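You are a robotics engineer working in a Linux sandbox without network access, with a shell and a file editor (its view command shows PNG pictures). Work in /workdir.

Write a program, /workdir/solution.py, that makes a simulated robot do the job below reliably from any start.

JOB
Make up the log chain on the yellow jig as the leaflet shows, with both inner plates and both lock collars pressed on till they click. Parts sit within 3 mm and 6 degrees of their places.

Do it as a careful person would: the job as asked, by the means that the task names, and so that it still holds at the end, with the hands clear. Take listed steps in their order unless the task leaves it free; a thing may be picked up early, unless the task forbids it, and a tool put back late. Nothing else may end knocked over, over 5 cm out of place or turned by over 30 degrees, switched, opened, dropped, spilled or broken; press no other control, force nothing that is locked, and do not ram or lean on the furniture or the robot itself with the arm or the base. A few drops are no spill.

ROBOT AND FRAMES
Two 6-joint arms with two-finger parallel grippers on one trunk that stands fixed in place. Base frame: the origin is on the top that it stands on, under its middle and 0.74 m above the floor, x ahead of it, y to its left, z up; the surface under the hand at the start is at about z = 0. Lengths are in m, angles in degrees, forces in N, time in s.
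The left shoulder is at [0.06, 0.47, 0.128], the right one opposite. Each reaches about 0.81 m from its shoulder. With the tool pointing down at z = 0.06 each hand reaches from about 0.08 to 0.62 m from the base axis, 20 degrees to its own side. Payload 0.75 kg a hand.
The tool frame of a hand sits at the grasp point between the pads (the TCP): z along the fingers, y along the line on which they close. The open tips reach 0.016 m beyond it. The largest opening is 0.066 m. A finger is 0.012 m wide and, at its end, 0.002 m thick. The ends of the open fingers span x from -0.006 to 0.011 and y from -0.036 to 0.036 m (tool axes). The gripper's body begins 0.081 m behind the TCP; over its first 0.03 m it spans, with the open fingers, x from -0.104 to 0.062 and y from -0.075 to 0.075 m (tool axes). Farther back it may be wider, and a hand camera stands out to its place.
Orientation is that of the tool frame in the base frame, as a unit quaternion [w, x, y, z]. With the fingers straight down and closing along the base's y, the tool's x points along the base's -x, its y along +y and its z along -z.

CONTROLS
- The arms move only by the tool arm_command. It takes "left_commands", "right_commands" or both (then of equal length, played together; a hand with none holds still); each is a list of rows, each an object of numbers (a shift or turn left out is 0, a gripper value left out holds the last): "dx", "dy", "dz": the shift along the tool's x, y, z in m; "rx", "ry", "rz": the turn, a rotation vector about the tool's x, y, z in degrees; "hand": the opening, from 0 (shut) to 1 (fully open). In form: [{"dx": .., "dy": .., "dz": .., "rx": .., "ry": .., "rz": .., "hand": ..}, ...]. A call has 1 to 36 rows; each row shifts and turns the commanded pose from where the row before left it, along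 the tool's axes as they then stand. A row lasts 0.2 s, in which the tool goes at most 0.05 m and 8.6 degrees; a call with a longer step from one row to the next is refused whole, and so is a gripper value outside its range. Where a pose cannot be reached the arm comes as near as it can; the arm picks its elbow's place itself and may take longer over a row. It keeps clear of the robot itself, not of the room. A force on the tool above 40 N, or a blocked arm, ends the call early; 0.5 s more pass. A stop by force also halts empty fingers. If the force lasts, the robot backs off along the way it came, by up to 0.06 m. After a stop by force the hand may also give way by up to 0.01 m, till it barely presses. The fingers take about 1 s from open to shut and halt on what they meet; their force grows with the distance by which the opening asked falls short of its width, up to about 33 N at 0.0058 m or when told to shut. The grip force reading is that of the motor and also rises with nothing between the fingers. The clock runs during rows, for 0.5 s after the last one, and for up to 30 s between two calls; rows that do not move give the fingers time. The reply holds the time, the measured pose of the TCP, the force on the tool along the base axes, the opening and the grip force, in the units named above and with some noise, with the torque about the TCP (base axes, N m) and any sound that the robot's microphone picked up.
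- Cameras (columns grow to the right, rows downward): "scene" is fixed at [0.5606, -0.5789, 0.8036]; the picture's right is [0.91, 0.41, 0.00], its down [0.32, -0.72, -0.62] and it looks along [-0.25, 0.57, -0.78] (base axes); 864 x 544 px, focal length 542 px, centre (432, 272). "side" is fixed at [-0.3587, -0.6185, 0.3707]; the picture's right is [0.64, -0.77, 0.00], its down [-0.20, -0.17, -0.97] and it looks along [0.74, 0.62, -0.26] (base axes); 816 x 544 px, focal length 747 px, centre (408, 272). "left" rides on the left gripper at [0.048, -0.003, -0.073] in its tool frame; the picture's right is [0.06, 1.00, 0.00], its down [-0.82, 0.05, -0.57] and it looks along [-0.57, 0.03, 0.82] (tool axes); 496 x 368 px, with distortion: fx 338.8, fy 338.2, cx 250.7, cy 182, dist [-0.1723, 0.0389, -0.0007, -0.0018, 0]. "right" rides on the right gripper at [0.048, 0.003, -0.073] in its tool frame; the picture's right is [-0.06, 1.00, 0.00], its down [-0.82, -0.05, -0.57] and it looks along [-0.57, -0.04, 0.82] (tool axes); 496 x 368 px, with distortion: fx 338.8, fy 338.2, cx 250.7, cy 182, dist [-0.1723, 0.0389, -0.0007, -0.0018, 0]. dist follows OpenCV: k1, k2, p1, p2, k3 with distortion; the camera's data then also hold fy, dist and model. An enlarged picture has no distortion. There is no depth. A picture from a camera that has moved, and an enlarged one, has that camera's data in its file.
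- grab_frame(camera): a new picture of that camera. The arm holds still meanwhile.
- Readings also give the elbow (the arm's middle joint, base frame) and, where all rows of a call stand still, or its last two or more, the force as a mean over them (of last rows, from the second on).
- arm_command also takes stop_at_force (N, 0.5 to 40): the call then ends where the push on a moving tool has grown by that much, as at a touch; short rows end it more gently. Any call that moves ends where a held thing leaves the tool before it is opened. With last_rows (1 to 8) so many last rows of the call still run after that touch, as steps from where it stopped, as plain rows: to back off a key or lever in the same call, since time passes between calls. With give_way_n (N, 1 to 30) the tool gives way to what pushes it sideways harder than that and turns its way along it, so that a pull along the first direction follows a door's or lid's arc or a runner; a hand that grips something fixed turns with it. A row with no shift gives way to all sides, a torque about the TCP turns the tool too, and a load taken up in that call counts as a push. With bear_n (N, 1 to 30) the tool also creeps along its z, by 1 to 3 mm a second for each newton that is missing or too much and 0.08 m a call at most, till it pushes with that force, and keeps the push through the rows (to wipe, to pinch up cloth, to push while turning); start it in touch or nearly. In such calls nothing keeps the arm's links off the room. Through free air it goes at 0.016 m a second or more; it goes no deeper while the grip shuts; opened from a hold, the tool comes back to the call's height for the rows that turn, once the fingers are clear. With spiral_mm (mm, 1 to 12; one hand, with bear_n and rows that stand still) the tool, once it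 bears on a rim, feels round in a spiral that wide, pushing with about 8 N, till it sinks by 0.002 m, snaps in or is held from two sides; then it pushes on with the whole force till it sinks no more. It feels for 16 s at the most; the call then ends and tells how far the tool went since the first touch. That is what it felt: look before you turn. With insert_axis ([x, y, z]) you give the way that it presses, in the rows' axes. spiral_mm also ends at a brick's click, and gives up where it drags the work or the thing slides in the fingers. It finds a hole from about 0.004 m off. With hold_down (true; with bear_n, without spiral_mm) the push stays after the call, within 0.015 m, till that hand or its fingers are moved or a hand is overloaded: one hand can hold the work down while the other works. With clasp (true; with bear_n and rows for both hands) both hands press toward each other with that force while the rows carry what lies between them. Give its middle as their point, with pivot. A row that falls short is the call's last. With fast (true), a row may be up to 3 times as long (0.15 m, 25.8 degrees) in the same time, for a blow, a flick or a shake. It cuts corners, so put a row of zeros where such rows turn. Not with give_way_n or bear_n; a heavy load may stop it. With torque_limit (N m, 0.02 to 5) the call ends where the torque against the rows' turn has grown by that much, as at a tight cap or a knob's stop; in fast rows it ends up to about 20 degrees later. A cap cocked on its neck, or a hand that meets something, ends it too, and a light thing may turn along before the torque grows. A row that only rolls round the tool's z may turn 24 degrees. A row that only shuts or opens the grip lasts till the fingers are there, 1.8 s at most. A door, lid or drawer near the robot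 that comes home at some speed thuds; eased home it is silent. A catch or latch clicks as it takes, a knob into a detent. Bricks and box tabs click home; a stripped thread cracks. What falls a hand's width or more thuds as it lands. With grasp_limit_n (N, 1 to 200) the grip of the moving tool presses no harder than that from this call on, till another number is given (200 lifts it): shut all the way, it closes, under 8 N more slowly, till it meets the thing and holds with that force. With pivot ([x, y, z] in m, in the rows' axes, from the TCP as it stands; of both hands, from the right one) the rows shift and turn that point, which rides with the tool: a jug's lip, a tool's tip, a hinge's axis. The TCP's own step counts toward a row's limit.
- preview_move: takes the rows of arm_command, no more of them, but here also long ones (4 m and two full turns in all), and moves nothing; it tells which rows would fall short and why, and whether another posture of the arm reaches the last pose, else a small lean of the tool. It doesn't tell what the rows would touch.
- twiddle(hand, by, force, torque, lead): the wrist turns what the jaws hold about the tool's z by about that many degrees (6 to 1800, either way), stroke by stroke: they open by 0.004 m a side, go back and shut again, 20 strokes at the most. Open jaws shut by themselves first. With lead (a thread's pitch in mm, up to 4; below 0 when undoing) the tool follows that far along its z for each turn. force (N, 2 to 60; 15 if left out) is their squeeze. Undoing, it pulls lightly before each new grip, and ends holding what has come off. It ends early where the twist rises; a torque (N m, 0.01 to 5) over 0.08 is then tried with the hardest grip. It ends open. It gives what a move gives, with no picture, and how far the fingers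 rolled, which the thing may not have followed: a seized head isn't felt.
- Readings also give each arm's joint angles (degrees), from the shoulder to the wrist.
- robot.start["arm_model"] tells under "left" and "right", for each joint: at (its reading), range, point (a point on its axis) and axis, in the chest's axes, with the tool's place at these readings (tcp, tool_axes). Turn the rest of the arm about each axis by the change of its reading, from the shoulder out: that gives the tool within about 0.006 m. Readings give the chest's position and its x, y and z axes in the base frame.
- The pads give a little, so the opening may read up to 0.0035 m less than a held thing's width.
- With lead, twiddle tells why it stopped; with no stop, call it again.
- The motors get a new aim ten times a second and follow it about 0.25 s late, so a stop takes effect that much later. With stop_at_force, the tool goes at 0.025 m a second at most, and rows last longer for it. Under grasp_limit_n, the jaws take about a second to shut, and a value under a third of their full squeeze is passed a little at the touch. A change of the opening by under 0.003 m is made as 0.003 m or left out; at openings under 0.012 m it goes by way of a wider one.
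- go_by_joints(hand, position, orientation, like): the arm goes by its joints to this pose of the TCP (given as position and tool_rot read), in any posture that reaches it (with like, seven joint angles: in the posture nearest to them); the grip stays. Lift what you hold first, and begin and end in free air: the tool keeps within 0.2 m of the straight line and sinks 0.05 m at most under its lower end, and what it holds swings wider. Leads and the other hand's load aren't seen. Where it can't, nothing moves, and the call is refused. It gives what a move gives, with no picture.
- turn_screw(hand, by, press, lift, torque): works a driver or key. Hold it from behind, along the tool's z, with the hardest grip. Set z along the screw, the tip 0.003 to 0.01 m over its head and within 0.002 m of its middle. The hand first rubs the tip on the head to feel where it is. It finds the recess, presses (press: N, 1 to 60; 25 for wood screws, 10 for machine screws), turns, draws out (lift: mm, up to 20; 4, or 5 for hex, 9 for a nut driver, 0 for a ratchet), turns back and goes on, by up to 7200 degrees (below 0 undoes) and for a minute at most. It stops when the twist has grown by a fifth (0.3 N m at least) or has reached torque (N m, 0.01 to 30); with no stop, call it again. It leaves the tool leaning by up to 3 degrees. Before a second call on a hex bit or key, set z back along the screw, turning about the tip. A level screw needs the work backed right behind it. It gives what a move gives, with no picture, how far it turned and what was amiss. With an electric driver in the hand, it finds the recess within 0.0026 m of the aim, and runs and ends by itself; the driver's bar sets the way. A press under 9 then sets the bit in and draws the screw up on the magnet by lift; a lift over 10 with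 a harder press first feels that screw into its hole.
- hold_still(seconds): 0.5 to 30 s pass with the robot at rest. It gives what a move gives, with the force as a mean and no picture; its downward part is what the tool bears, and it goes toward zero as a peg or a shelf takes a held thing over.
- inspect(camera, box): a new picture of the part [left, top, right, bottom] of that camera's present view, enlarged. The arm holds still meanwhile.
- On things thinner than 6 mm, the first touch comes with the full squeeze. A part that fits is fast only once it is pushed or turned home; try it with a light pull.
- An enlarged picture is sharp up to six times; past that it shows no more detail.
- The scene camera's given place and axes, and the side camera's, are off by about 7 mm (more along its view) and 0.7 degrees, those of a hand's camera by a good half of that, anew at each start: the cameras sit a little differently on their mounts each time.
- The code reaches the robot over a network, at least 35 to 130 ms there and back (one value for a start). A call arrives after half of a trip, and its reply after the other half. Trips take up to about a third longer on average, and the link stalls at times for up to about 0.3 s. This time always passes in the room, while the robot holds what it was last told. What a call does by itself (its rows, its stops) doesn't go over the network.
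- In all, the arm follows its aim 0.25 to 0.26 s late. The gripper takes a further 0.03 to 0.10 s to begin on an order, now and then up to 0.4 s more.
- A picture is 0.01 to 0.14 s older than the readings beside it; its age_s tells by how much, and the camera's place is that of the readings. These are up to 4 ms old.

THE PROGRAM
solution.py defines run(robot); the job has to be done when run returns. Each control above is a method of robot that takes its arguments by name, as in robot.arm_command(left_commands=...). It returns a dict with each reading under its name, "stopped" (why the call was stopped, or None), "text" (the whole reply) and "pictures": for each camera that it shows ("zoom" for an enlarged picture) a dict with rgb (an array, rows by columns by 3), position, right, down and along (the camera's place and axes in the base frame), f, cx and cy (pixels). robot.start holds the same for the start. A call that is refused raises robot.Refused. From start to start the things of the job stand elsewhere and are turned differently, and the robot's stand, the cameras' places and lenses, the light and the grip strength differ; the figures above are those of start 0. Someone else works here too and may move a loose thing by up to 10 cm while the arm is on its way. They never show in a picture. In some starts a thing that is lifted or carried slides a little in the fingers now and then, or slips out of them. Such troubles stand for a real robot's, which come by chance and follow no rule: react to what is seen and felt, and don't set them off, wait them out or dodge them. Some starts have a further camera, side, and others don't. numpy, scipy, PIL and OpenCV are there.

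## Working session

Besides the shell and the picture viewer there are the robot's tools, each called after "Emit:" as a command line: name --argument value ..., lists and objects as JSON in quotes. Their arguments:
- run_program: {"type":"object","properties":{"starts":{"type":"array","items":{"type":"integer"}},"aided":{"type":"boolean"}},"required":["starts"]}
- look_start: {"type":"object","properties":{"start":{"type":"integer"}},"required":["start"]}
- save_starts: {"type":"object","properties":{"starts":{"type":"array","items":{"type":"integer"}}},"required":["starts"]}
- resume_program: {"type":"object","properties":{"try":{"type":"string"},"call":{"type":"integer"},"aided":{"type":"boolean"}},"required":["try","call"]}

Start 0 reads:
clock: 0.0
left_position: [0.287, 0.0207, 0.222]
left_tool_rot: [-0.005, 0.004, 1.0, 0.011]
left_force: [0.3, -0.9, 0.6]
left_wrist_torque: [0.0, 0.02, 0.04]
left_gripper_width: 0.066
left_grasp_force: 0.0
left_joint angles: [63.2, 34.6, 0.0, 39.8, 0.1, 106.9, 62.7]
left_elbow: [0.159, 0.274, 0.3411]
right_position: [0.2926, -0.199, 0.2952]
right_tool_rot: [-0.006, -0.003, 1.0, -0.007]
right_force: [0.4, -1.1, -0.5]
right_wrist_torque: [-0.03, 0.0, -0.02]
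right_gripper_width: 0.066
right_grasp_force: 0.0
right_joint angles: [49.4, 1.7, 0.0, 75.0, 0.0, 104.4, 49.1]
right_elbow: [0.105, -0.418, 0.4259]
chest position: [0.0002, -0.0, 0.1281]
chest axes: [[1.0, 0.0004, 0.0], [-0.0004, 1.0, 0.0], [0.0, 0.0, 1.0]]
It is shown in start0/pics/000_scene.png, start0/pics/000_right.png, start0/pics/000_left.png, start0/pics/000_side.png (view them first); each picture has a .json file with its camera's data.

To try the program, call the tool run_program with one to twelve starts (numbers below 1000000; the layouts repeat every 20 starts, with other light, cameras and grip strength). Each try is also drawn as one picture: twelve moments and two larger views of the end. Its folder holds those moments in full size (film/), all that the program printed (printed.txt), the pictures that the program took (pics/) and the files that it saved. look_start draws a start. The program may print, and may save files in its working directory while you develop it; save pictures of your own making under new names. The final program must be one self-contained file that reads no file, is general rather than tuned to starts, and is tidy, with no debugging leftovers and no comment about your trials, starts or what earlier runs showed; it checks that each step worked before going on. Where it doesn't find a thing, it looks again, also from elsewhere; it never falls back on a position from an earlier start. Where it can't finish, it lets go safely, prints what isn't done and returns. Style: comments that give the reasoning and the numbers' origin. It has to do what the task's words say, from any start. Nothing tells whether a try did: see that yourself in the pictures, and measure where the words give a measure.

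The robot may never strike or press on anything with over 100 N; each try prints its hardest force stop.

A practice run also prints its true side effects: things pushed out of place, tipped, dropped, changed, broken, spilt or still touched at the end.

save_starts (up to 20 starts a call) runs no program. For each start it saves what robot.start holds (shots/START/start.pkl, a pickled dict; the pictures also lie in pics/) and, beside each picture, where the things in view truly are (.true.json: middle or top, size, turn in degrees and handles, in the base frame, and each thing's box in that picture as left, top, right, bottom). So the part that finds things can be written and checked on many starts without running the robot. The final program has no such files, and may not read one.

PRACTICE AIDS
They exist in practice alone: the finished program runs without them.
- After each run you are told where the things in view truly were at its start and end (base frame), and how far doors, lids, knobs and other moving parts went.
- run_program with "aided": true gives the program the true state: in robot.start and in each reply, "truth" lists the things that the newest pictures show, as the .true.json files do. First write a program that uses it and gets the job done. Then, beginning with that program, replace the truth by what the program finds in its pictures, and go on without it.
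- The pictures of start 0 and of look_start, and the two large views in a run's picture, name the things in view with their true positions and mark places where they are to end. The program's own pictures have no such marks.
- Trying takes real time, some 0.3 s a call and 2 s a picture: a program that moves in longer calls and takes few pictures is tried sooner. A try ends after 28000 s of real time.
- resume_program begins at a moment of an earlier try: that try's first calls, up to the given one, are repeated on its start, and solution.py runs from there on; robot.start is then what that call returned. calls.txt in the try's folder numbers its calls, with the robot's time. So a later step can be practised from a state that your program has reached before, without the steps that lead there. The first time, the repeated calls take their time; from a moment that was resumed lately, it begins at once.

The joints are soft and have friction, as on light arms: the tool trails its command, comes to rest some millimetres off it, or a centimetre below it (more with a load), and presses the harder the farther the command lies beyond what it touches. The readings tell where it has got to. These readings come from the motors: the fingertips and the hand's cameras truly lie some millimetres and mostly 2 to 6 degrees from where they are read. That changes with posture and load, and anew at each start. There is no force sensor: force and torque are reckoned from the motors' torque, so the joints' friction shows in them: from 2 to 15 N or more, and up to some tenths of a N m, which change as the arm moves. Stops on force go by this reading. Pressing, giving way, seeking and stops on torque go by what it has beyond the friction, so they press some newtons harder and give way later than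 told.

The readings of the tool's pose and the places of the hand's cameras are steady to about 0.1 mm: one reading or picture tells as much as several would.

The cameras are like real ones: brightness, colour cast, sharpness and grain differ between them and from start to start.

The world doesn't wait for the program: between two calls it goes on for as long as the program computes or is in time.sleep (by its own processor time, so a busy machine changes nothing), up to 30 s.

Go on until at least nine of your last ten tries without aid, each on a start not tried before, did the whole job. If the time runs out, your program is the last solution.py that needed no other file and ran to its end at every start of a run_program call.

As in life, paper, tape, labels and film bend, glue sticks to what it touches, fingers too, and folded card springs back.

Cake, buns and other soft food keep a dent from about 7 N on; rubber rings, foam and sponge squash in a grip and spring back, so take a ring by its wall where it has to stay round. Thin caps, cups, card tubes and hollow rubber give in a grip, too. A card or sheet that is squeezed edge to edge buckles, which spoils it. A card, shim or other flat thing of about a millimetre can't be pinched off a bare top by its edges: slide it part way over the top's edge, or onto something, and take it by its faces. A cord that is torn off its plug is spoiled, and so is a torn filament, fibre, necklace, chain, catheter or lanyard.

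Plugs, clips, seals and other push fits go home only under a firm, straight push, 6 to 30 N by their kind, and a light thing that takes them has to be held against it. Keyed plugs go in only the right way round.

```bash
cd /workdir; ls -laR . | head -50; cat start0/pics/*.json | head -150; nproc; free -g; python3 -V; python3 -c "import cv2, scipy, numpy; print(cv2.__version__, scipy.__version__, numpy.__version__)"
```

```text
.:
total 16
drwxr-xr-x  4 agent agent 4096 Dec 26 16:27 .
drwxr-xr-x 22 root  root  4096 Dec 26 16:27 ..
drwxr-xr-x  2 agent agent 4096 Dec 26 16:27 pics
drwxr-xr-x  3 agent agent 4096 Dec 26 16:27 start0

./pics:
total 8
drwxr-xr-x 2 agent agent 4096 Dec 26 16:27 .
drwxr-xr-x 4 agent agent 4096 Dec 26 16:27 ..

./start0:
total 12
drwxr-xr-x 3 agent agent 4096 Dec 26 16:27 .
drwxr-xr-x 4 agent agent 4096 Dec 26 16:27 ..
drwxr-xr-x 2 agent agent 4096 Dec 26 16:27 pics

./start0/pics:
total 1944
drwxr-xr-x 2 agent agent   4096 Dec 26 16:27 .
drwxr-xr-x 3 agent agent   4096 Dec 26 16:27 ..
-rw-r--r-- 1 agent agent    274 Jan  1  1970 000_left.json
-rw-r--r-- 1 agent agent 275279 Jan  1  1970 000_left.png
-rw-r--r-- 1 agent agent    279 Jan  1  1970 000_right.json
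-rw-r--r-- 1 agent agent 261188 Jan  1  1970 000_right.png
-rw-r--r-- 1 agent agent    198 Jan  1  1970 000_scene.json
-rw-r--r-- 1 agent agent 695570 Jan  1  1970 000_scene.png
-rw-r--r-- 1 agent agent    198 Jan  1  1970 000_side.json
-rw-r--r-- 1 agent agent 727167 Jan  1  1970 000_side.png
{"position": [0.2407, 0.0166, 0.295], "right": [-0.0523, 0.9984, 0.023], "down": [0.8237, 0.03, 0.5662], "along": [0.5646, 0.0486, -0.8239], "f": 338.8, "cx": 250.7, "cy": 182.0, "fy": 338.2, "dist": [-0.1723, 0.0389, -0.0007, -0.0018, 0], "model": "radial", "age_s": 0.047}{"position": [0.2455, -0.1944, 0.3692], "right": [0.0548, 0.9984, -0.0138], "down": [0.8247, -0.0374, 0.5644], "along": [0.563, -0.0424, -0.8254], "f": 338.8, "cx": 250.7, "cy": 182.0, "fy": 338.2, "dist": [-0.1723, 0.0389, -0.0007, -0.0018, 0], "model": "radial", "age_s": 0.02}{"position": [0.5606, -0.5789, 0.8036], "right": [0.9123, 0.4096, 0.0], "down": [0.3212, -0.7154, -0.6205], "along": [-0.2541, 0.5661, -0.7842], "f": 542.3, "cx": 432.0, "cy": 272.0, "age_s": 0.105}{"position": [-0.3587, -0.6185, 0.3707], "right": [0.6437, -0.7653, 0.0], "down": [-0.197, -0.1657, -0.9663], "along": [0.7395, 0.622, -0.2574], "f": 747.3, "cx": 408.0, "cy": 272.0, "age_s": 0.072}2
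               total        used        free      shared  buff/cache   available
Mem:               3           0           3           0           0           3
Swap:              0           0           0
Python 3.13.15
4.12.0 1.16.1 2.3.5
```

View /workdir/start0/pics/000_scene.png

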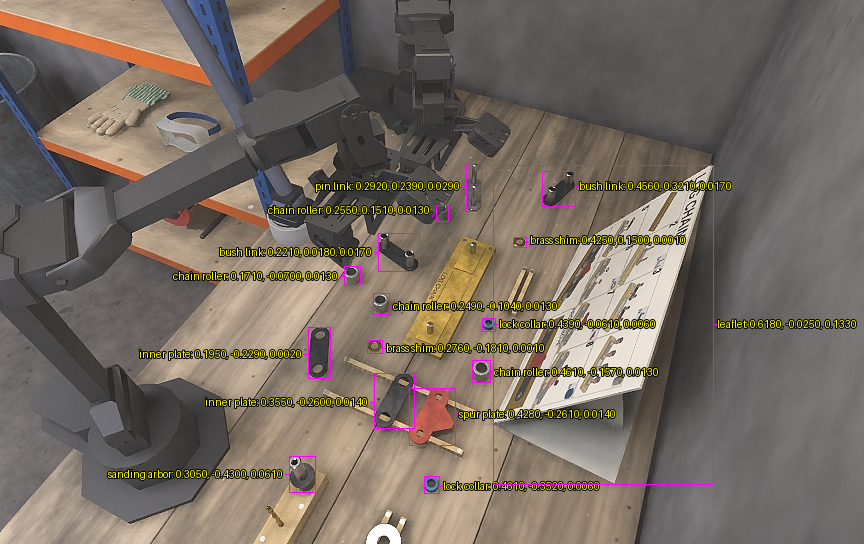

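View /workdir/start0/pics/000_right.png

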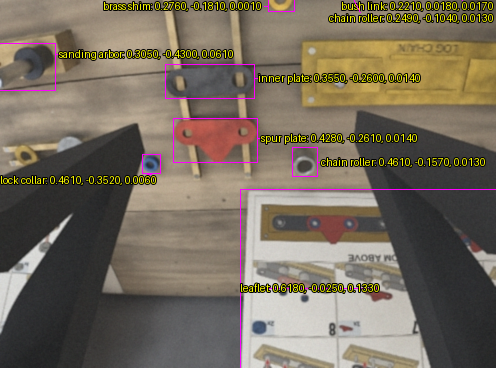

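View /workdir/start0/pics/000_left.png

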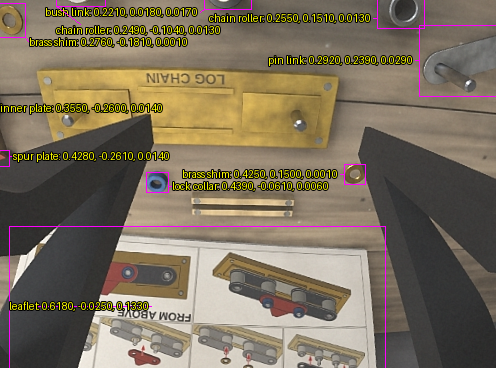

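View /workdir/start0/pics/000_side.png

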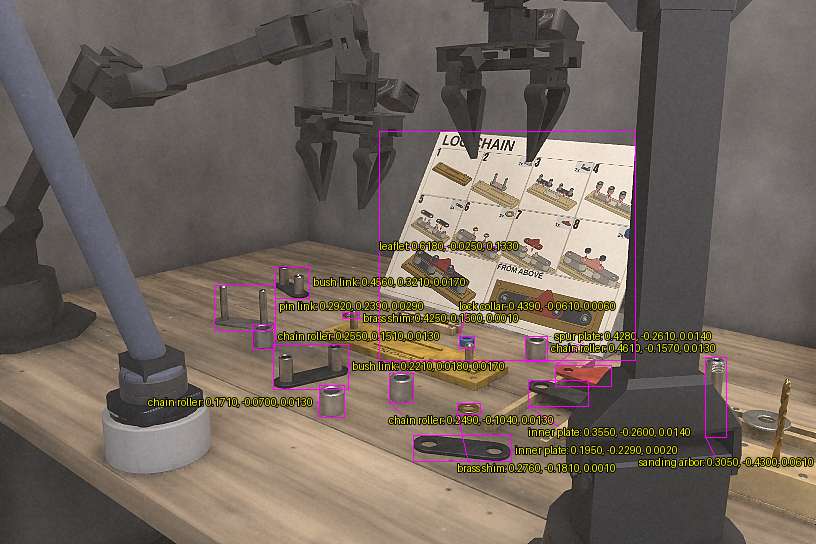

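Emit:
save_starts --starts '[0,1,2,3,4,5,6,7,8,9,10,11,12,13,14,15,16,17,18,19]'

```text
shots/0: start.pkl, pics/000_scene.true.json, pics/000_right.true.json, pics/000_left.true.json, pics/000_side.true.json
shots/1: start.pkl, pics/000_scene.true.json, pics/000_right.true.json, pics/000_left.true.json, pics/000_side.true.json
shots/2: start.pkl, pics/000_scene.true.json, pics/000_right.true.json, pics/000_left.true.json, pics/000_side.true.json
shots/3: start.pkl, pics/000_scene.true.json, pics/000_right.true.json, pics/000_left.true.json, pics/000_side.true.json
shots/4: start.pkl, pics/000_scene.true.json, pics/000_right.true.json, pics/000_left.true.json, pics/000_side.true.json
shots/5: start.pkl, pics/000_scene.true.json, pics/000_right.true.json, pics/000_left.true.json, pics/000_side.true.json
shots/6: start.pkl, pics/000_scene.true.json, pics/000_right.true.json, pics/000_left.true.json, pics/000_side.true.json
shots/7: start.pkl, pics/000_scene.true.json, pics/000_right.true.json, pics/000_left.true.json, pics/000_side.true.json
shots/8: start.pkl, pics/000_scene.true.json, pics/000_right.true.json, pics/000_left.true.json, pics/000_side.true.json
shots/9: start.pkl, pics/000_scene.true.json, pics/000_right.true.json, pics/000_left.true.json, pics/000_side.true.json
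shots/10: start.pkl, pics/000_scene.true.json, pics/000_right.true.json, pics/000_left.true.json, pics/000_side.true.json
shots/11: start.pkl, pics/000_scene.true.json, pics/000_right.true.json, pics/000_left.true.json, pics/000_side.true.json
shots/12: start.pkl, pics/000_scene.true.json, pics/000_right.true.json, pics/000_left.true.json, pics/000_side.true.json
shots/13: start.pkl, pics/000_scene.true.json, pics/000_right.true.json, pics/000_left.true.json, pics/000_side.true.json
shots/14: start.pkl, pics/000_scene.true.json, pics/000_right.true.json, pics/000_left.true.json, pics/000_side.true.json
shots/15: start.pkl, pics/000_scene.true.json, pics/000_right.true.json, pics/000_left.true.json, pics/000_side.true.json
shots/16: start.pkl, pics/000_scene.true.json, pics/000_right.true.json, pics/000_left.true.json, pics/000_side.true.json
shots/17: start.pkl, pics/000_scene.true.json, pics/000_right.true.json, pics/000_left.true.json, pics/000_side.true.json
shots/18: start.pkl, pics/000_scene.true.json, pics/000_right.true.json, pics/000_left.true.json, pics/000_side.true.json
shots/19: start.pkl, pics/000_scene.true.json, pics/000_right.true.json, pics/000_left.true.json, pics/000_side.true.json
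```

```bash
cd /workdir; ls -R shots/0; cat shots/0/pics/000_scene.true.json; echo; cat shots/0/pics/000_left.true.json; python3 -c "
import pickle
d=pickle.load(open('shots/0/start.pkl','rb'))
for k,v in d.items():
    if k=='pictures':
        for c,p in v.items(): print(c,{a:(b if a!='rgb' else b.shape) for a,b in p.items()})
    else: print(k,repr(v))
"
```

```text
shots/0:
pics
start.pkl

shots/0/pics:
000_left.json
000_left.png
000_left.true.json
000_right.json
000_right.png
000_right.true.json
000_scene.json
000_scene.png
000_scene.true.json
000_side.json
000_side.png
000_side.true.json
{"time_s": 0.0, "things": [{"name": "pin link", "centre": [0.292, 0.239, 0.029], "size": [0.098, 0.032, 0.057], "yaw": 111.0, "tilt": 0, "foot_top_z": [0.0, 0.057], "box": [466, 163, 481, 211]}, {"name": "bush link", "centre": [0.221, 0.018, 0.017], "size": [0.098, 0.032, 0.035], "yaw": -17.0, "tilt": 0, "foot_top_z": [0.0, 0.035], "box": [378, 233, 419, 271]}, {"name": "chain roller", "centre": [0.255, 0.151, 0.013], "size": [0.028, 0.028, 0.026], "yaw": -65.0, "tilt": 0, "foot_top_z": [0.0, 0.026], "box": [436, 205, 448, 221]}, {"name": "chain roller", "centre": [0.249, -0.104, 0.013], "size": [0.028, 0.028, 0.026], "yaw": 117.0, "tilt": 0, "foot_top_z": [0.0, 0.026], "box": [373, 293, 389, 314]}, {"name": "brass shim", "centre": [0.425, 0.15, 0.001], "size": [0.025, 0.025, 0.002], "yaw": 105.0, "tilt": 0, "foot_top_z": [0.0, 0.002], "box": [513, 237, 526, 247]}, {"name": "bush link", "centre": [0.456, 0.321, 0.017], "size": [0.098, 0.032, 0.035], "yaw": -108.0, "tilt": 0, "foot_top_z": [0.0, 0.035], "box": [542, 171, 575, 206]}, {"name": "chain roller", "centre": [0.461, -0.157, 0.013], "size": [0.028, 0.028, 0.026], "yaw": 146.0, "tilt": 0, "foot_top_z": [0.0, 0.026], "box":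 [472, 360, 490, 382]}, {"name": "chain roller", "centre": [0.171, -0.07, 0.013], "size": [0.028, 0.028, 0.026], "yaw": 158.0, "tilt": 0, "foot_top_z": [0.0, 0.026], "box": [344, 266, 360, 285]}, {"name": "brass shim", "centre": [0.276, -0.181, 0.001], "size": [0.025, 0.025, 0.002], "yaw": -152.0, "tilt": 0, "foot_top_z": [0.0, 0.002], "box": [367, 340, 382, 353]}, {"name": "spur plate", "centre": [0.428, -0.261, 0.014], "size": [0.098, 0.056, 0.004], "yaw": -91.0, "tilt": 0, "foot_top_z": [0.012, 0.016], "box": [409, 388, 455, 445]}, {"name": "inner plate", "centre": [0.195, -0.229, 0.002], "size": [0.098, 0.032, 0.004], "yaw": -62.0, "tilt": 0, "foot_top_z": [0.0, 0.004], "box": [308, 327, 330, 378]}, {"name": "lock collar", "centre": [0.439, -0.061, 0.006], "size": [0.021, 0.021, 0.011], "yaw": -81.0, "tilt": 0, "foot_top_z": [0.0, 0.011], "box": [482, 318, 495, 331]}, {"name": "inner plate", "centre": [0.355, -0.26, 0.014], "size": [0.098, 0.032, 0.004], "yaw": -90.0, "tilt": 0, "foot_top_z": [0.012, 0.016], "box": [374, 373, 414, 428]}, {"name": "lock collar", "centre": [0.461, -0.352, 0.006], "size": [0.021, 0.021, 0.011], "yaw": 8.0, "tilt": 0, "foot_top_z": [0.0, 0.011], "box": [424, 476, 439, 493]}, {"name": "sanding arbor", "centre": [0.305, -0.43, 0.061], "size": [0.033, 0.033, 0.11], "yaw": -90.0, "tilt": 0, "foot_top_z": [0.006, 0.116], "box": [289, 456, 315, 492]}, {"name": "leaflet", "centre": [0.618, -0.025, 0.133], "size": [0.42, 0.193, 0.265], "yaw": -94.0, "tilt": 0, "foot_top_z": [0.0, 0.265], "box": [493, 165, 713, 484]}]}
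{"time_s": 0.0, "things": [{"name": "pin link", "centre": [0.292, 0.239, 0.029], "size": [0.098, 0.032, 0.057], "yaw": 111.0, "tilt": 0, "foot_top_z": [0.0, 0.057], "box": [419, 25, 513, 96]}, {"name": "bush link", "centre": [0.221, 0.018, 0.017], "size": [0.098, 0.032, 0.035], "yaw": -17.0, "tilt": 0, "foot_top_z": [0.0, 0.035], "box": [204, -26, 251, 9]}, {"name": "chain roller", "centre": [0.255, 0.151, 0.013], "size": [0.028, 0.028, 0.026], "yaw": -65.0, "tilt": 0, "foot_top_z": [0.0, 0.026], "box": [377, -12, 424, 28]}, {"name": "chain roller", "centre": [0.249, -0.104, 0.013], "size": [0.028, 0.028, 0.026], "yaw": 117.0, "tilt": 0, "foot_top_z": [0.0, 0.026], "box": [56, -20, 105, 6]}, {"name": "brass shim", "centre": [0.425, 0.15, 0.001], "size": [0.025, 0.025, 0.002], "yaw": 105.0, "tilt": 0, "foot_top_z": [0.0, 0.002], "box": [344, 164, 365, 184]}, {"name": "bush link", "centre": [0.456, 0.321, 0.017], "size": [0.098, 0.032, 0.035], "yaw": -108.0, "tilt": 0, "foot_top_z": [0.0, 0.035]}, {"name": "chain roller", "centre": [0.461, -0.157, 0.013], "size": [0.028, 0.028, 0.026], "yaw": 146.0, "tilt": 0, "foot_top_z": [0.0, 0.026]}, {"name": "chain roller", "centre": [0.171, -0.07, 0.013], "size": [0.028, 0.028, 0.026], "yaw": 158.0, "tilt": 0, "foot_top_z": [0.0, 0.026]}, {"name": "brass shim", "centre": [0.276, -0.181, 0.001], "size": [0.025, 0.025, 0.002], "yaw": -152.0, "tilt": 0, "foot_top_z": [0.0, 0.002], "box": [-6, 3, 25, 37]}, {"name": "spur plate", "centre": [0.428, -0.261, 0.014], "size": [0.098, 0.056, 0.004], "yaw": -91.0, "tilt": 0, "foot_top_z": [0.012, 0.016], "box": [-17, 150, 9, 166]}, {"name": "inner plate", "centre": [0.195, -0.229, 0.002], "size": [0.098, 0.032, 0.004], "yaw": -62.0, "tilt": 0, "foot_top_z": [0.0, 0.004]}, {"name": "lock collar",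 "centre": [0.439, -0.061, 0.006], "size": [0.021, 0.021, 0.011], "yaw": -81.0, "tilt": 0, "foot_top_z": [0.0, 0.011], "box": [146, 172, 168, 192]}, {"name": "inner plate", "centre": [0.355, -0.26, 0.014], "size": [0.098, 0.032, 0.004], "yaw": -90.0, "tilt": 0, "foot_top_z": [0.012, 0.016], "box": [-16, 96, -2, 126]}, {"name": "lock collar", "centre": [0.461, -0.352, 0.006], "size": [0.021, 0.021, 0.011], "yaw": 8.0, "tilt": 0, "foot_top_z": [0.0, 0.011]}, {"name": "sanding arbor", "centre": [0.305, -0.43, 0.061], "size": [0.033, 0.033, 0.11], "yaw": -90.0, "tilt": 0, "foot_top_z": [0.006, 0.116]}, {"name": "leaflet", "centre": [0.618, -0.025, 0.133], "size": [0.42, 0.193, 0.265], "yaw": -94.0, "tilt": 0, "foot_top_z": [0.0, 0.265], "box": [9, 226, 385, 384]}]}stopped None
text 'clock: 0.0\nleft_position: [0.287, 0.0207, 0.222]\nleft_tool_rot: [-0.005, 0.004, 1.0, 0.011]\nleft_force: [0.3, -0.9, 0.6]\nleft_wrist_torque: [0.0, 0.02, 0.04]\nleft_gripper_width: 0.066\nleft_grasp_force: 0.0\nleft_joint angles: [63.2, 34.6, 0.0, 39.8, 0.1, 106.9, 62.7]\nleft_elbow: [0.159, 0.274, 0.3411]\nright_position: [0.2926, -0.199, 0.2952]\nright_tool_rot: [-0.006, -0.003, 1.0, -0.007]\nright_force: [0.4, -1.1, -0.5]\nright_wrist_torque: [-0.03, 0.0, -0.02]\nright_gripper_width: 0.066\nright_grasp_force: 0.0\nright_joint angles: [49.4, 1.7, 0.0, 75.0, 0.0, 104.4, 49.1]\nright_elbow: [0.105, -0.418, 0.4259]\nchest position: [0.0002, -0.0, 0.1281]\nchest axes: [[1.0, 0.0004, 0.0], [-0.0004, 1.0, 0.0], [0.0, 0.0, 1.0]]'
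clock 0.0
left_position [0.287, 0.0207, 0.222]
left_tool_rot [-0.005, 0.004, 1.0, 0.011]
left_force [0.3, -0.9, 0.6]
left_wrist_torque [0.0, 0.02, 0.04]
left_gripper_width 0.066
left_grasp_force 0.0
left_joint angles [63.2, 34.6, 0.0, 39.8, 0.1, 106.9, 62.7]
left_elbow [0.159, 0.274, 0.3411]
right_position [0.2926, -0.199, 0.2952]
right_tool_rot [-0.006, -0.003, 1.0, -0.007]
right_force [0.4, -1.1, -0.5]
right_wrist_torque [-0.03, 0.0, -0.02]
right_gripper_width 0.066
right_grasp_force 0.0
right_joint angles [49.4, 1.7, 0.0, 75.0, 0.0, 104.4, 49.1]
right_elbow [0.105, -0.418, 0.4259]
chest position [0.0002, -0.0, 0.1281]
chest axes [[1.0, 0.0004, 0.0], [-0.0004, 1.0, 0.0], [0.0, 0.0, 1.0]]
scene {'position': array([ 0.5606, -0.5789,  0.8036]), 'right': array([0.9123, 0.4096, 0.    ]), 'down': array([ 0.3212, -0.7154, -0.6205]), 'along': array([-0.2541,  0.5661, -0.7842]), 'f': 542.3, 'cx': 432.0, 'cy': 272.0, 'age_s': 0.105, 'rgb': (544, 864, 3)}
right {'position': array([ 0.2455, -0.1944,  0.3692]), 'right': array([ 0.0548,  0.9984, -0.0138]), 'down': array([ 0.8247, -0.0374,  0.5644]), 'along': array([ 0.563 , -0.0424, -0.8254]), 'f': 338.8, 'cx': 250.7, 'cy': 182.0, 'fy': 338.2, 'dist': array([-0.1723,  0.0389, -0.0007, -0.0018,  0.    ]), 'model': 'radial', 'age_s': 0.02, 'rgb': (368, 496, 3)}
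left {'position': array([0.2407, 0.0166, 0.295 ]), 'right': array([-0.0523,  0.9984,  0.023 ]), 'down': array([0.8237, 0.03  , 0.5662]), 'along': array([ 0.5646,  0.0486, -0.8239]), 'f': 338.8, 'cx': 250.7, 'cy': 182.0, 'fy': 338.2, 'dist': array([-0.1723,  0.0389, -0.0007, -0.0018,  0.    ]), 'model': 'radial', 'age_s': 0.047, 'rgb': (368, 496, 3)}
side {'position': array([-0.3587, -0.6185,  0.3707]), 'right': array([ 0.6437, -0.7653,  0.    ]), 'down': array([-0.197 , -0.1657, -0.9663]), 'along': array([ 0.7395,  0.622 , -0.2574]), 'f': 747.3, 'cx': 408.0, 'cy': 272.0, 'age_s': 0.072, 'rgb': (544, 816, 3)}
arm_model {'left': {'at': [63.2, 34.61, 0.0, 39.81, 0.06, 106.95, 62.73], 'range': [[-175.0, 175.0], [-104.0, 70.0], [0.0, 0.0], [2.0, 178.0], [-175.0, 175.0], [-105.0, 126.0], [-175.0, 175.0]], 'point': [[0.06, 0.47, -0.048], [0.06, 0.47, 0.0], [0.06, 0.47, 0.0], [0.1589, 0.2741, 0.2131], [0.2458, 0.1022, 0.2668], [0.2892, 0.0162, 0.2937], [0.288, 0.0184, 0.189]], 'axis': [[0.0, 0.0, -1.0], [0.8926, 0.4508, 0.0], [0.0, 0.0, 0.0], [0.8926, 0.4508, 0.0], [-0.4343, 0.8598, -0.2685], [0.8927, 0.4506, -0.001], [0.0117, -0.0209, 0.9997]], 'slides': [False, False, False, False, False, False, False], 'tcp': [0.287, 0.0204, 0.094], 'tool_axes': [[-0.9999, 0.0077, 0.011], [0.0079, 0.9998, 0.0208], [-0.0109, 0.0209, -0.9997]]}, 'right': {'at': [49.36, 1.75, 0.0, 75.0, 0.04, 104.4, 49.05], 'range': [[-175.0, 175.0], [-104.0, 70.0], [0.0, 0.0], [2.0, 178.0], [-175.0, 175.0], [-105.0, 126.0], [-175.0, 175.0]], 'point': [[0.06, -0.47, -0.048], [0.06, -0.47, 0.0], [0.06, -0.47, 0.0], [0.1047, -0.4179, 0.2981], [0.2315, -0.2702, 0.3439], [0.2949, -0.1963, 0.3669], [0.2935, -0.1978, 0.2621]], 'axis': [[0.0, 0.0, 1.0], [-0.7589, 0.6513, 0.0], [0.0, 0.0, 0.0], [-0.7589, 0.6513, 0.0], [0.6339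, 0.7386, 0.2293], [-0.759, 0.6511, 0.0007], [-0.0135, -0.0147, -0.9998]], 'slides': [False, False, False, False, False, False, False], 'tcp': [0.2923, -0.1992, 0.1672], 'tool_axes': [[-0.9999, -0.0047, 0.0128], [-0.0049, 0.9999, -0.0146], [-0.0127, -0.0147, -0.9998]]}}
```

```bash
cd /workdir; mkdir -p tmp; cat > tmp/m.py <<'E'
import pickle,json,numpy as np,cv2
from PIL import Image
ims=[]
for s in range(20):
    d=pickle.load(open(f'shots/{s}/start.pkl','rb'))
    print(s,list(d['pictures']),d['left_position'],d['right_position'],d['pictures']['scene']['position'],d['pictures']['scene']['f'],d['pictures']['scene']['rgb'].shape, d['chest position'])
    ims.append(d['pictures']['scene']['rgb'])
for k in range(5):
    a=ims[4*k:4*k+4]
    Image.fromarray(np.vstack([np.hstack(a[:2]),np.hstack(a[2:])])).save(f'tmp/sc{k}.png')
E
python3 tmp/m.py
python3 - <<'E'
import json
for s in range(20):
    t=json.load(open(f'/workdir/shots/{s}/pics/000_scene.true.json'))['things']
    print(s, '; '.join(f"{x['name']} {x['centre']} {x['yaw']:.0f}" for x in sorted(t,key=lambda x:x['name'])))
E
```

```text
0 ['scene', 'right', 'left', 'side'] [0.287, 0.0207, 0.222] [0.2926, -0.199, 0.2952] [ 0.5606 -0.5789  0.8036] 542.3 (544, 864, 3) [0.0002, -0.0, 0.1281]
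1 ['scene', 'right', 'left', 'side'] [0.3875, 0.3062, 0.2597] [0.3476, -0.0574, 0.2217] [-0.2779 -0.4609  1.1533] 747.3 (544, 864, 3) [0.0002, 0.0001, 0.1281]
2 ['scene', 'right', 'left', 'side'] [0.3499, 0.0399, 0.2215] [0.2879, -0.2054, 0.3016] [ 0.5404 -1.3135  1.0995] 747.3 (544, 864, 3) [-0.0, 0.0, 0.128]
3 ['scene', 'right', 'left', 'side'] [0.2725, 0.2265, 0.3075] [0.3466, -0.0589, 0.2216] [-0.4824 -0.7191  0.9357] 747.3 (544, 864, 3) [-0.0001, 0.0003, 0.1281]
4 ['scene', 'right', 'left', 'side'] [0.3355, 0.1093, 0.2533] [0.3357, -0.1071, 0.2474] [-0.3669 -0.5124  0.6949] 747.3 (544, 864, 3) [-0.0, -0.0, 0.128]
5 ['scene', 'right', 'left', 'side'] [0.3385, 0.2456, 0.2465] [0.2831, -0.048, 0.2601] [ 0.5053 -0.5619  0.7455] 601.6 (544, 864, 3) [-0.0001, -0.0001, 0.128]
6 ['scene', 'right', 'left', 'side'] [0.2838, 0.0539, 0.2669] [0.3112, -0.167, 0.2245] [-0.3464 -0.5096  0.7162] 747.3 (544, 864, 3) [-0.0001, -0.0002, 0.1281]
7 ['scene', 'right', 'left', 'side'] [0.3498, 0.0447, 0.2219] [0.3412, -0.2415, 0.2245] [-0.2229 -0.4891  0.7812] 747.3 (544, 864, 3) [0.0, 0.0002, 0.1281]
8 ['scene', 'right', 'left', 'side'] [0.3458, 0.0649, 0.2218] [0.316, -0.1581, 0.2237] [-0.14   -0.4429  0.8023] 747.3 (544, 864, 3) [0.0001, 0.0, 0.128]
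9 ['scene', 'right', 'left', 'side'] [0.3227, 0.1436, 0.2232] [0.3097, -0.1697, 0.2652] [ 0.3538 -0.9563  0.8381] 747.3 (544, 864, 3) [-0.0001, 0.0, 0.1279]
10 ['scene', 'right', 'left', 'side'] [0.3057, 0.1771, 0.2607] [0.3166, -0.1556, 0.2762] [-0.4218 -0.7588  0.8751] 747.3 (544, 864, 3) [-0.0001, 0.0001, 0.128]
11 ['scene', 'right', 'left', 'side'] [0.3692, 0.1956, 0.2236] [0.325, -0.1356, 0.2231] [-0.4495 -0.7854  0.8423] 747.3 (544, 864, 3) [-0.0001, -0.0, 0.128]
12 ['scene', 'right', 'left', 'side'] [0.3404, 0.0908, 0.2218] [0.326, -0.1326, 0.2238] [-0.2675 -0.4236  0.7024] 747.3 (544, 864, 3) [-0.0001, 0.0, 0.1279]
13 ['scene', 'right', 'left', 'side'] [0.3465, 0.0636, 0.2217] [0.3637, -0.2048, 0.224] [-0.1204  0.493   0.876 ] 626.6 (544, 864, 3) [-0.0, 0.0, 0.128]
14 ['scene', 'right', 'left', 'side'] [0.3915, 0.332, 0.2244] [0.2869, -0.0241, 0.2596] [-0.2311 -0.5174  0.6281] 747.3 (544, 864, 3) [-0.0, -0.0, 0.1281]
15 ['scene', 'right', 'left', 'side'] [0.3394, 0.0964, 0.2226] [0.3244, -0.1365, 0.2231] [-0.1957 -0.4406  0.7796] 747.3 (544, 864, 3) [-0.0002, 0.0, 0.1281]
16 ['scene', 'right', 'left', 'side'] [0.3316, 0.1209, 0.2227] [0.3163, -0.1555, 0.2239] [-0.1127 -0.4334  0.8658] 747.3 (544, 864, 3) [0.0001, 0.0001, 0.1281]
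17 ['scene', 'right', 'left', 'side'] [0.3381, 0.1013, 0.2226] [0.3866, -0.2598, 0.2236] [-0.207   0.5048  0.7579] 747.3 (544, 864, 3) [-0.0, 0.0001, 0.128]
18 ['scene', 'right', 'left', 'side'] [0.2957, 0.1958, 0.3061] [0.3442, -0.0717, 0.2426] [ 0.6222 -0.4915  0.7723] 564.5 (544, 864, 3) [-0.0001, -0.0, 0.1282]
19 ['scene', 'right', 'left', 'side'] [0.3439, 0.0757, 0.2218] [0.3942, -0.2622, 0.2243] [-0.0643 -0.4482  0.8228] 747.3 (544, 864, 3) [0.0001, -0.0001, 0.128]
0 brass shim [0.425, 0.15, 0.001] 105; brass shim [0.276, -0.181, 0.001] -152; bush link [0.221, 0.018, 0.017] -17; bush link [0.456, 0.321, 0.017] -108; chain roller [0.255, 0.151, 0.013] -65; chain roller [0.249, -0.104, 0.013] 117; chain roller [0.461, -0.157, 0.013] 146; chain roller [0.171, -0.07, 0.013] 158; inner plate [0.195, -0.229, 0.002] -62; inner plate [0.355, -0.26, 0.014] -90; leaflet [0.618, -0.025, 0.133] -94; lock collar [0.439, -0.061, 0.006] -81; lock collar [0.461, -0.352, 0.006] 8; pin link [0.292, 0.239, 0.029] 111; sanding arbor [0.305, -0.43, 0.061] -90; spur plate [0.428, -0.261, 0.014] -91
1 brass shim [0.469, 0.213, 0.001] 115; brass shim [0.246, -0.01, 0.001] -63; bush link [0.116, 0.106, 0.017] -83; bush link [0.412, 0.292, 0.017] 164; chain roller [0.528, 0.332, 0.013] -26; chain roller [0.321, 0.28, 0.013] -140; chain roller [0.173, 0.045, 0.013] -57; chain roller [0.184, 0.198, 0.013] 22; inner plate [0.227, -0.151, 0.002] -91; inner plate [0.353, -0.155, 0.014] -88; leaflet [0.643, 0.067, 0.133] -90; lock collar [0.455, 0.008, 0.006] 120; lock collar [0.436, -0.072, 0.006] 16; pin link [0.17, 0.367, 0.029] -85; sanding arbor [0.305, -0.33, 0.061] -90; spur plate [0.459, -0.156, 0.014] -95
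2 brass shim [0.184, -0.054, 0.001] 144; brass shim [0.131, -0.014, 0.001] 23; bush link [0.44, 0.246, 0.017] -68; bush link [0.194, 0.267, 0.017] 63; chain roller [0.425, 0.039, 0.013] -135; chain roller [0.25, 0.093, 0.013] 94; chain roller [0.429, -0.167, 0.013] -98; chain roller [0.183, 0.073, 0.013] 6; inner plate [0.179, -0.258, 0.002] -71; inner plate [0.264, -0.265, 0.014] -88; leaflet [0.632, -0.004, 0.133] -89; lock collar [0.479, -0.058, 0.006] -63; lock collar [0.491, -0.142, 0.006] 61; pin link [0.322, 0.211, 0.029] -139; sanding arbor [0.305, -0.43, 0.061] -90; spur plate [0.474, -0.257, 0.014] -76
3 brass shim [0.45, 0.389, 0.001] -158; brass shim [0.067, 0.167, 0.001] 137; bush link [0.12, -0.032, 0.017] 76; bush link [0.354, 0.301, 0.017] -110; chain roller [0.437, 0.312, 0.013] 41; chain roller [0.204, 0.278, 0.013] 24; chain roller [0.382, 0.169, 0.013] -161; chain roller [0.226, 0.032, 0.013] -130; inner plate [0.199, -0.095, 0.009] -89; inner plate [0.28, -0.2, 0.013] -91; leaflet [0.596, 0.082, 0.133] -91; lock collar [0.405, -0.008, 0.006] 98; lock collar [0.345, -0.093, 0.006] 173; pin link [0.047, 0.238, 0.029] -172; sanding arbor [0.255, -0.33, 0.061] -90; spur plate [0.427, -0.183, 0.013] -89
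4 brass shim [0.397, 0.021, 0.008] -71; brass shim [0.348, 0.194, 0.001] 69; bush link [0.185, 0.049, 0.017] 45; bush link [0.281, 0.235, 0.017] 65; chain roller [0.065, 0.207, 0.013] -54; chain roller [0.103, -0.135, 0.013] -178; chain roller [0.404, 0.257, 0.013] 58; chain roller [0.052, -0.11, 0.013] -67; inner plate [0.239, -0.213, 0.014] -101; inner plate [0.3, -0.204, 0.014] -95; leaflet [0.574, 0.014, 0.133] -92; lock collar [0.399, 0.187, 0.006] 100; lock collar [0.481, -0.264, 0.006] 17; pin link [0.199, 0.285, 0.029] 97; sanding arbor [0.255, -0.38, 0.061] -90; spur plate [0.412, -0.214, 0.014] -105
5 brass shim [0.498, 0.02, 0.001] 87; brass shim [0.309, 0.059, 0.007] 144; bush link [0.481, 0.243, 0.017] 103; bush link [0.397, 0.391, 0.017] 29; chain roller [0.295, 0.391, 0.013] -120; chain roller [0.35, 0.269, 0.013] -109; chain roller [0.132, 0.028, 0.013] -104; chain roller [0.24, 0.049, 0.013] -146; inner plate [0.3, -0.202, 0.013] -89; inner plate [0.255, -0.055, 0.002] -97; leaflet [0.648, 0.051, 0.133] -90; lock collar [0.435, 0.013, 0.006] 74; lock collar [0.386, -0.24, 0.006] -25; pin link [0.253, 0.281, 0.029] -174; sanding arbor [0.305, -0.33, 0.061] -90; spur plate [0.479, -0.17, 0.014] -99
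6 brass shim [0.256, -0.056, 0.001] 138; brass shim [0.138, 0.201, 0.001] -44; bush link [0.339, 0.241, 0.017] -53; bush link [0.112, 0.264, 0.017] 175; chain roller [0.14, -0.079, 0.013] -173; chain roller [0.204, 0.104, 0.013] 71; chain roller [0.201, -0.045, 0.013] 158; chain roller [0.101, -0.135, 0.013] -173; inner plate [0.217, -0.256, 0.012] -118; inner plate [0.323, -0.209, 0.014] -92; lock collar [0.379, 0.159, 0.006] -137; lock collar [0.466, -0.281, 0.006] -86; pin link [0.104, 0.093, 0.029] -28; sanding arbor [0.255, -0.38, 0.061] -90; spur plate [0.388, -0.202, 0.014] -89; wide washer [0.385, -0.4, 0.014] 90
7 brass shim [0.13, 0.111, 0.001] 9; brass shim [0.192, 0.119, 0.001] 127; bush link [0.208, 0.32, 0.017] 3; bush link [0.059, 0.317, 0.017] -117; chain roller [0.301, 0.36, 0.013] 135; chain roller [0.163, 0.035, 0.013] 176; chain roller [0.098, -0.111, 0.013] 6; chain roller [0.091, -0.166, 0.013] -51; inner plate [0.173, -0.214, 0.014] -94; inner plate [0.237, -0.211, 0.014] -77; leaflet [0.516, 0.118, 0.133] -89; lock collar [0.333, -0.039, 0.006] 99; lock collar [0.317, -0.29, 0.006] 175; pin link [0.187, 0.218, 0.029] -5; sanding arbor [0.205, -0.38, 0.061] -90; spur plate [0.332, -0.21, 0.014] -90
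8 brass shim [0.4, 0.204, 0.001] -30; brass shim [0.372, 0.279, 0.001] 115; bush link [0.18, 0.239, 0.017] -1; bush link [0.466, 0.311, 0.017] 122; chain roller [0.174, 0.314, 0.013] 74; chain roller [0.178, 0.011, 0.013] -85; chain roller [0.434, -0.024, 0.013] -76; chain roller [0.286, 0.002, 0.013] -91; inner plate [0.232, -0.134, 0.002] -114; inner plate [0.355, -0.21, 0.014] -90; leaflet [0.643, -0.009, 0.133] -90; lock collar [0.485, -0.062, 0.006] -10; lock collar [0.373, -0.124, 0.006] 175; pin link [0.24, 0.134, 0.029] -87; sanding arbor [0.305, -0.38, 0.061] -90; spur plate [0.447, -0.215, 0.014] -93
9 brass shim [0.168, 0.128, 0.001] 40; brass shim [0.233, 0.053, 0.001] -102; bush link [0.174, 0.314, 0.017] -70; bush link [0.446, 0.299, 0.017] 103; chain roller [0.182, -0.033, 0.013] 25; chain roller [0.256, -0.071, 0.013] -149; chain roller [0.499, -0.082, 0.013] -86; chain roller [0.461, -0.007, 0.013] 5; inner plate [0.257, -0.211, 0.014] -73; inner plate [0.333, -0.213, 0.014] -81; lock collar [0.505, -0.018, 0.006] 72; lock collar [0.429, -0.066, 0.006] 37; pilot drill [0.305, -0.44, 0.059] 90; pin link [0.531, 0.335, 0.029] 83; sanding arbor [0.305, -0.38, 0.061] -90; spur plate [0.439, -0.202, 0.014] -90
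10 brass shim [0.544, 0.224, 0.001] 59; brass shim [0.384, -0.074, 0.012] 40; bush link [0.14, 0.116, 0.017] 11; bush link [0.309, 0.189, 0.017] 43; chain roller [0.216, 0.2, 0.013] 56; chain roller [0.389, 0.162, 0.013] -109; chain roller [0.179, 0.032, 0.013] -167; chain roller [0.402, -0.124, 0.013] 171; inner plate [0.166, -0.27, 0.002] -71; inner plate [0.193, -0.147, 0.002] -119; leaflet [0.589, -0.025, 0.133] -90; lock collar [0.391, -0.076, 0.006] 116; lock collar [0.376, -0.176, 0.006] -49; pin link [0.241, 0.283, 0.029] 4; sanding arbor [0.255, -0.43, 0.061] -90; spur plate [0.43, -0.261, 0.014] -102
11 brass shim [0.475, 0.132, 0.01] -14; brass shim [0.352, 0.233, 0.001] 137; bush link [0.377, 0.358, 0.017] 64; bush link [0.457, 0.22, 0.017] 19; chain roller [0.251, 0.134, 0.013] 80; chain roller [0.142, 0.256, 0.013] 31; chain roller [0.42, 0.02, 0.013] -55; chain roller [0.246, 0.015, 0.013] -169; inner plate [0.216, -0.199, 0.002] -73; inner plate [0.369, -0.202, 0.014] -90; leaflet [0.642, 0.029, 0.133] -89; lock collar [0.506, -0.115, 0.006] 150; lock collar [0.394, -0.324, 0.006] -22; pin link [0.227, 0.222, 0.029] 80; sanding arbor [0.305, -0.38, 0.061] -90; spur plate [0.447, -0.188, 0.013] -90
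12 brass shim [0.415, 0.26, 0.001] 70; brass shim [0.431, 0.109, 0.001] 126; bush link [0.214, -0.024, 0.017] 152; bush link [0.514, 0.397, 0.017] 63; chain roller [0.404, 0.419, 0.013] 45; chain roller [0.288, 0.118, 0.013] -140; chain roller [0.157, -0.199, 0.013] -111; chain roller [0.432, 0.166, 0.013] 176; inner plate [0.304, -0.138, 0.012] -90; inner plate [0.355, -0.16, 0.014] -90; lock collar [0.489, 0.259, 0.006] 122; lock collar [0.434, -0.04, 0.006] -19; pilot drill [0.305, -0.39, 0.059] 90; pin link [0.223, 0.229, 0.029] -8; sanding arbor [0.305, -0.33, 0.061] -90; spur plate [0.432, -0.159, 0.014] -96
13 brass shim [0.379, 0.221, 0.001] -40; brass shim [0.272, -0.078, 0.001] -81; bush link [0.248, 0.151, 0.017] 95; bush link [0.125, 0.27, 0.017] -88; chain roller [0.159, 0.082, 0.013] 86; chain roller [0.212, 0.02, 0.013] -59; chain roller [0.13, -0.204, 0.013] 142; chain roller [0.207, -0.068, 0.013] -96; inner plate [0.247, -0.233, 0.013] -95; inner plate [0.386, -0.209, 0.014] -96; lock collar [0.421, 0.003, 0.006] -17; lock collar [0.445, -0.06, 0.006] 145; pilot drill [0.305, -0.44, 0.059] 90; pin link [0.436, 0.324, 0.029] 63; sanding arbor [0.305, -0.38, 0.061] -90; spur plate [0.454, -0.205, 0.014] -87
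14 brass shim [0.201, -0.002, 0.001] 1; brass shim [0.343, -0.206, 0.007] -6; bush link [0.376, 0.386, 0.017] 60; bush link [0.5, 0.358, 0.017] 78; chain roller [0.117, 0.163, 0.013] 54; chain roller [0.238, 0.304, 0.013] 101; chain roller [0.355, 0.126, 0.013] -50; chain roller [0.337, 0.275, 0.013] 75; inner plate [0.176, -0.106, 0.002] -82; inner plate [0.279, -0.156, 0.014] -92; leaflet [0.595, 0.067, 0.133] -89; lock collar [0.449, 0.107, 0.006] -161; lock collar [0.303, -0.274, 0.006] -170; pin link [0.205, 0.384, 0.029] 133; sanding arbor [0.255, -0.33, 0.061] -90; spur plate [0.438, -0.171, 0.014] -96
15 brass shim [0.465, -0.072, 0.001] -3; brass shim [0.461, 0.267, 0.001] -23; bush link [0.087, 0.289, 0.017] 34; bush link [0.226, 0.224, 0.017] 76; chain roller [0.435, 0.145, 0.013] -114; chain roller [0.284, 0.07, 0.013] 75; chain roller [0.197, -0.166, 0.013] -113; chain roller [0.16, 0.116, 0.013] -169; inner plate [0.274, -0.204, 0.014] -91; inner plate [0.355, -0.21, 0.014] -90; leaflet [0.645, 0.069, 0.133] -90; lock collar [0.376, 0.242, 0.006] -158; lock collar [0.345, -0.224, 0.006] 104; pin link [0.453, 0.38, 0.029] 6; sanding arbor [0.305, -0.38, 0.061] -90; spur plate [0.445, -0.249, 0.014] -88
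16 brass shim [0.476, 0.17, 0.001] 5; brass shim [0.188, 0.136, 0.001] 65; bush link [0.148, -0.013, 0.017] 31; bush link [0.482, 0.298, 0.017] 59; chain roller [0.248, -0.042, 0.013] -48; chain roller [0.379, 0.238, 0.013] 21; chain roller [0.198, -0.096, 0.013] 145; chain roller [0.468, -0.096, 0.013] -176; inner plate [0.306, -0.203, 0.014] -91; inner plate [0.381, -0.21, 0.014] -95; lock collar [0.413, 0.147, 0.006] 143; lock collar [0.449, -0.007, 0.006] -126; pilot drill [0.305, -0.44, 0.059] 90; pin link [0.26, 0.312, 0.029] 91; sanding arbor [0.305, -0.38, 0.061] -90; spur plate [0.534, -0.202, 0.002] -96
17 brass shim [0.323, 0.095, 0.013] 142; brass shim [0.327, 0.175, 0.001] -99; bush link [0.129, 0.122, 0.017] -131; bush link [0.255, -0.023, 0.017] 109; chain roller [0.431, -0.07, 0.013] 69; chain roller [0.47, 0.224, 0.013] -70; chain roller [0.266, -0.114, 0.013] -11; chain roller [0.116, -0.154, 0.013] 125; inner plate [0.305, -0.204, 0.014] -89; inner plate [0.362, -0.246, 0.014] -90; lock collar [0.484, -0.031, 0.006] -6; lock collar [0.553, -0.274, 0.006] 99; pin link [0.153, -0.005, 0.029] 93; sanding arbor [0.305, -0.38, 0.061] -90; spur plate [0.458, -0.172, 0.014] -90; wide washer [0.435, -0.4, 0.014] 90
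18 brass shim [0.288, -0.064, 0.001] 86; brass shim [0.434, 0.351, 0.001] 11; bush link [0.208, 0.347, 0.017] -135; bush link [0.361, 0.321, 0.017] -96; chain roller [0.279, 0.193, 0.013] -154; chain roller [0.447, 0.242, 0.013] -23; chain roller [0.202, 0.237, 0.013] 94; chain roller [0.406, 0.166, 0.013] 97; inner plate [0.233, -0.221, 0.01] -70; inner plate [0.342, -0.185, 0.013] -90; leaflet [0.626, 0.042, 0.133] -88; lock collar [0.346, 0.229, 0.006] -66; lock collar [0.44, -0.027, 0.006] 147; pin link [0.157, 0.132, 0.029] 54; sanding arbor [0.305, -0.38, 0.061] -90; spur plate [0.462, -0.212, 0.014] -95
19 brass shim [0.447, -0.177, 0.001] 108; brass shim [0.311, 0.064, 0.008] -86; bush link [0.237, 0.201, 0.017] -14; bush link [0.432, 0.098, 0.017] -88; chain roller [0.354, 0.164, 0.013] -6; chain roller [0.276, -0.059, 0.013] 150; chain roller [0.505, -0.037, 0.013] 177; chain roller [0.221, -0.111, 0.013] 50; inner plate [0.252, -0.26, 0.009] -90; inner plate [0.364, -0.265, 0.014] -90; lock collar [0.466, 0.224, 0.006] -158; lock collar [0.45, -0.116, 0.006] -136; pin link [0.389, 0.244, 0.029] 52; sanding arbor [0.305, -0.43, 0.061] -90; spur plate [0.46, -0.264, 0.014] -85; wide washer [0.435, -0.45, 0.014] 90
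```

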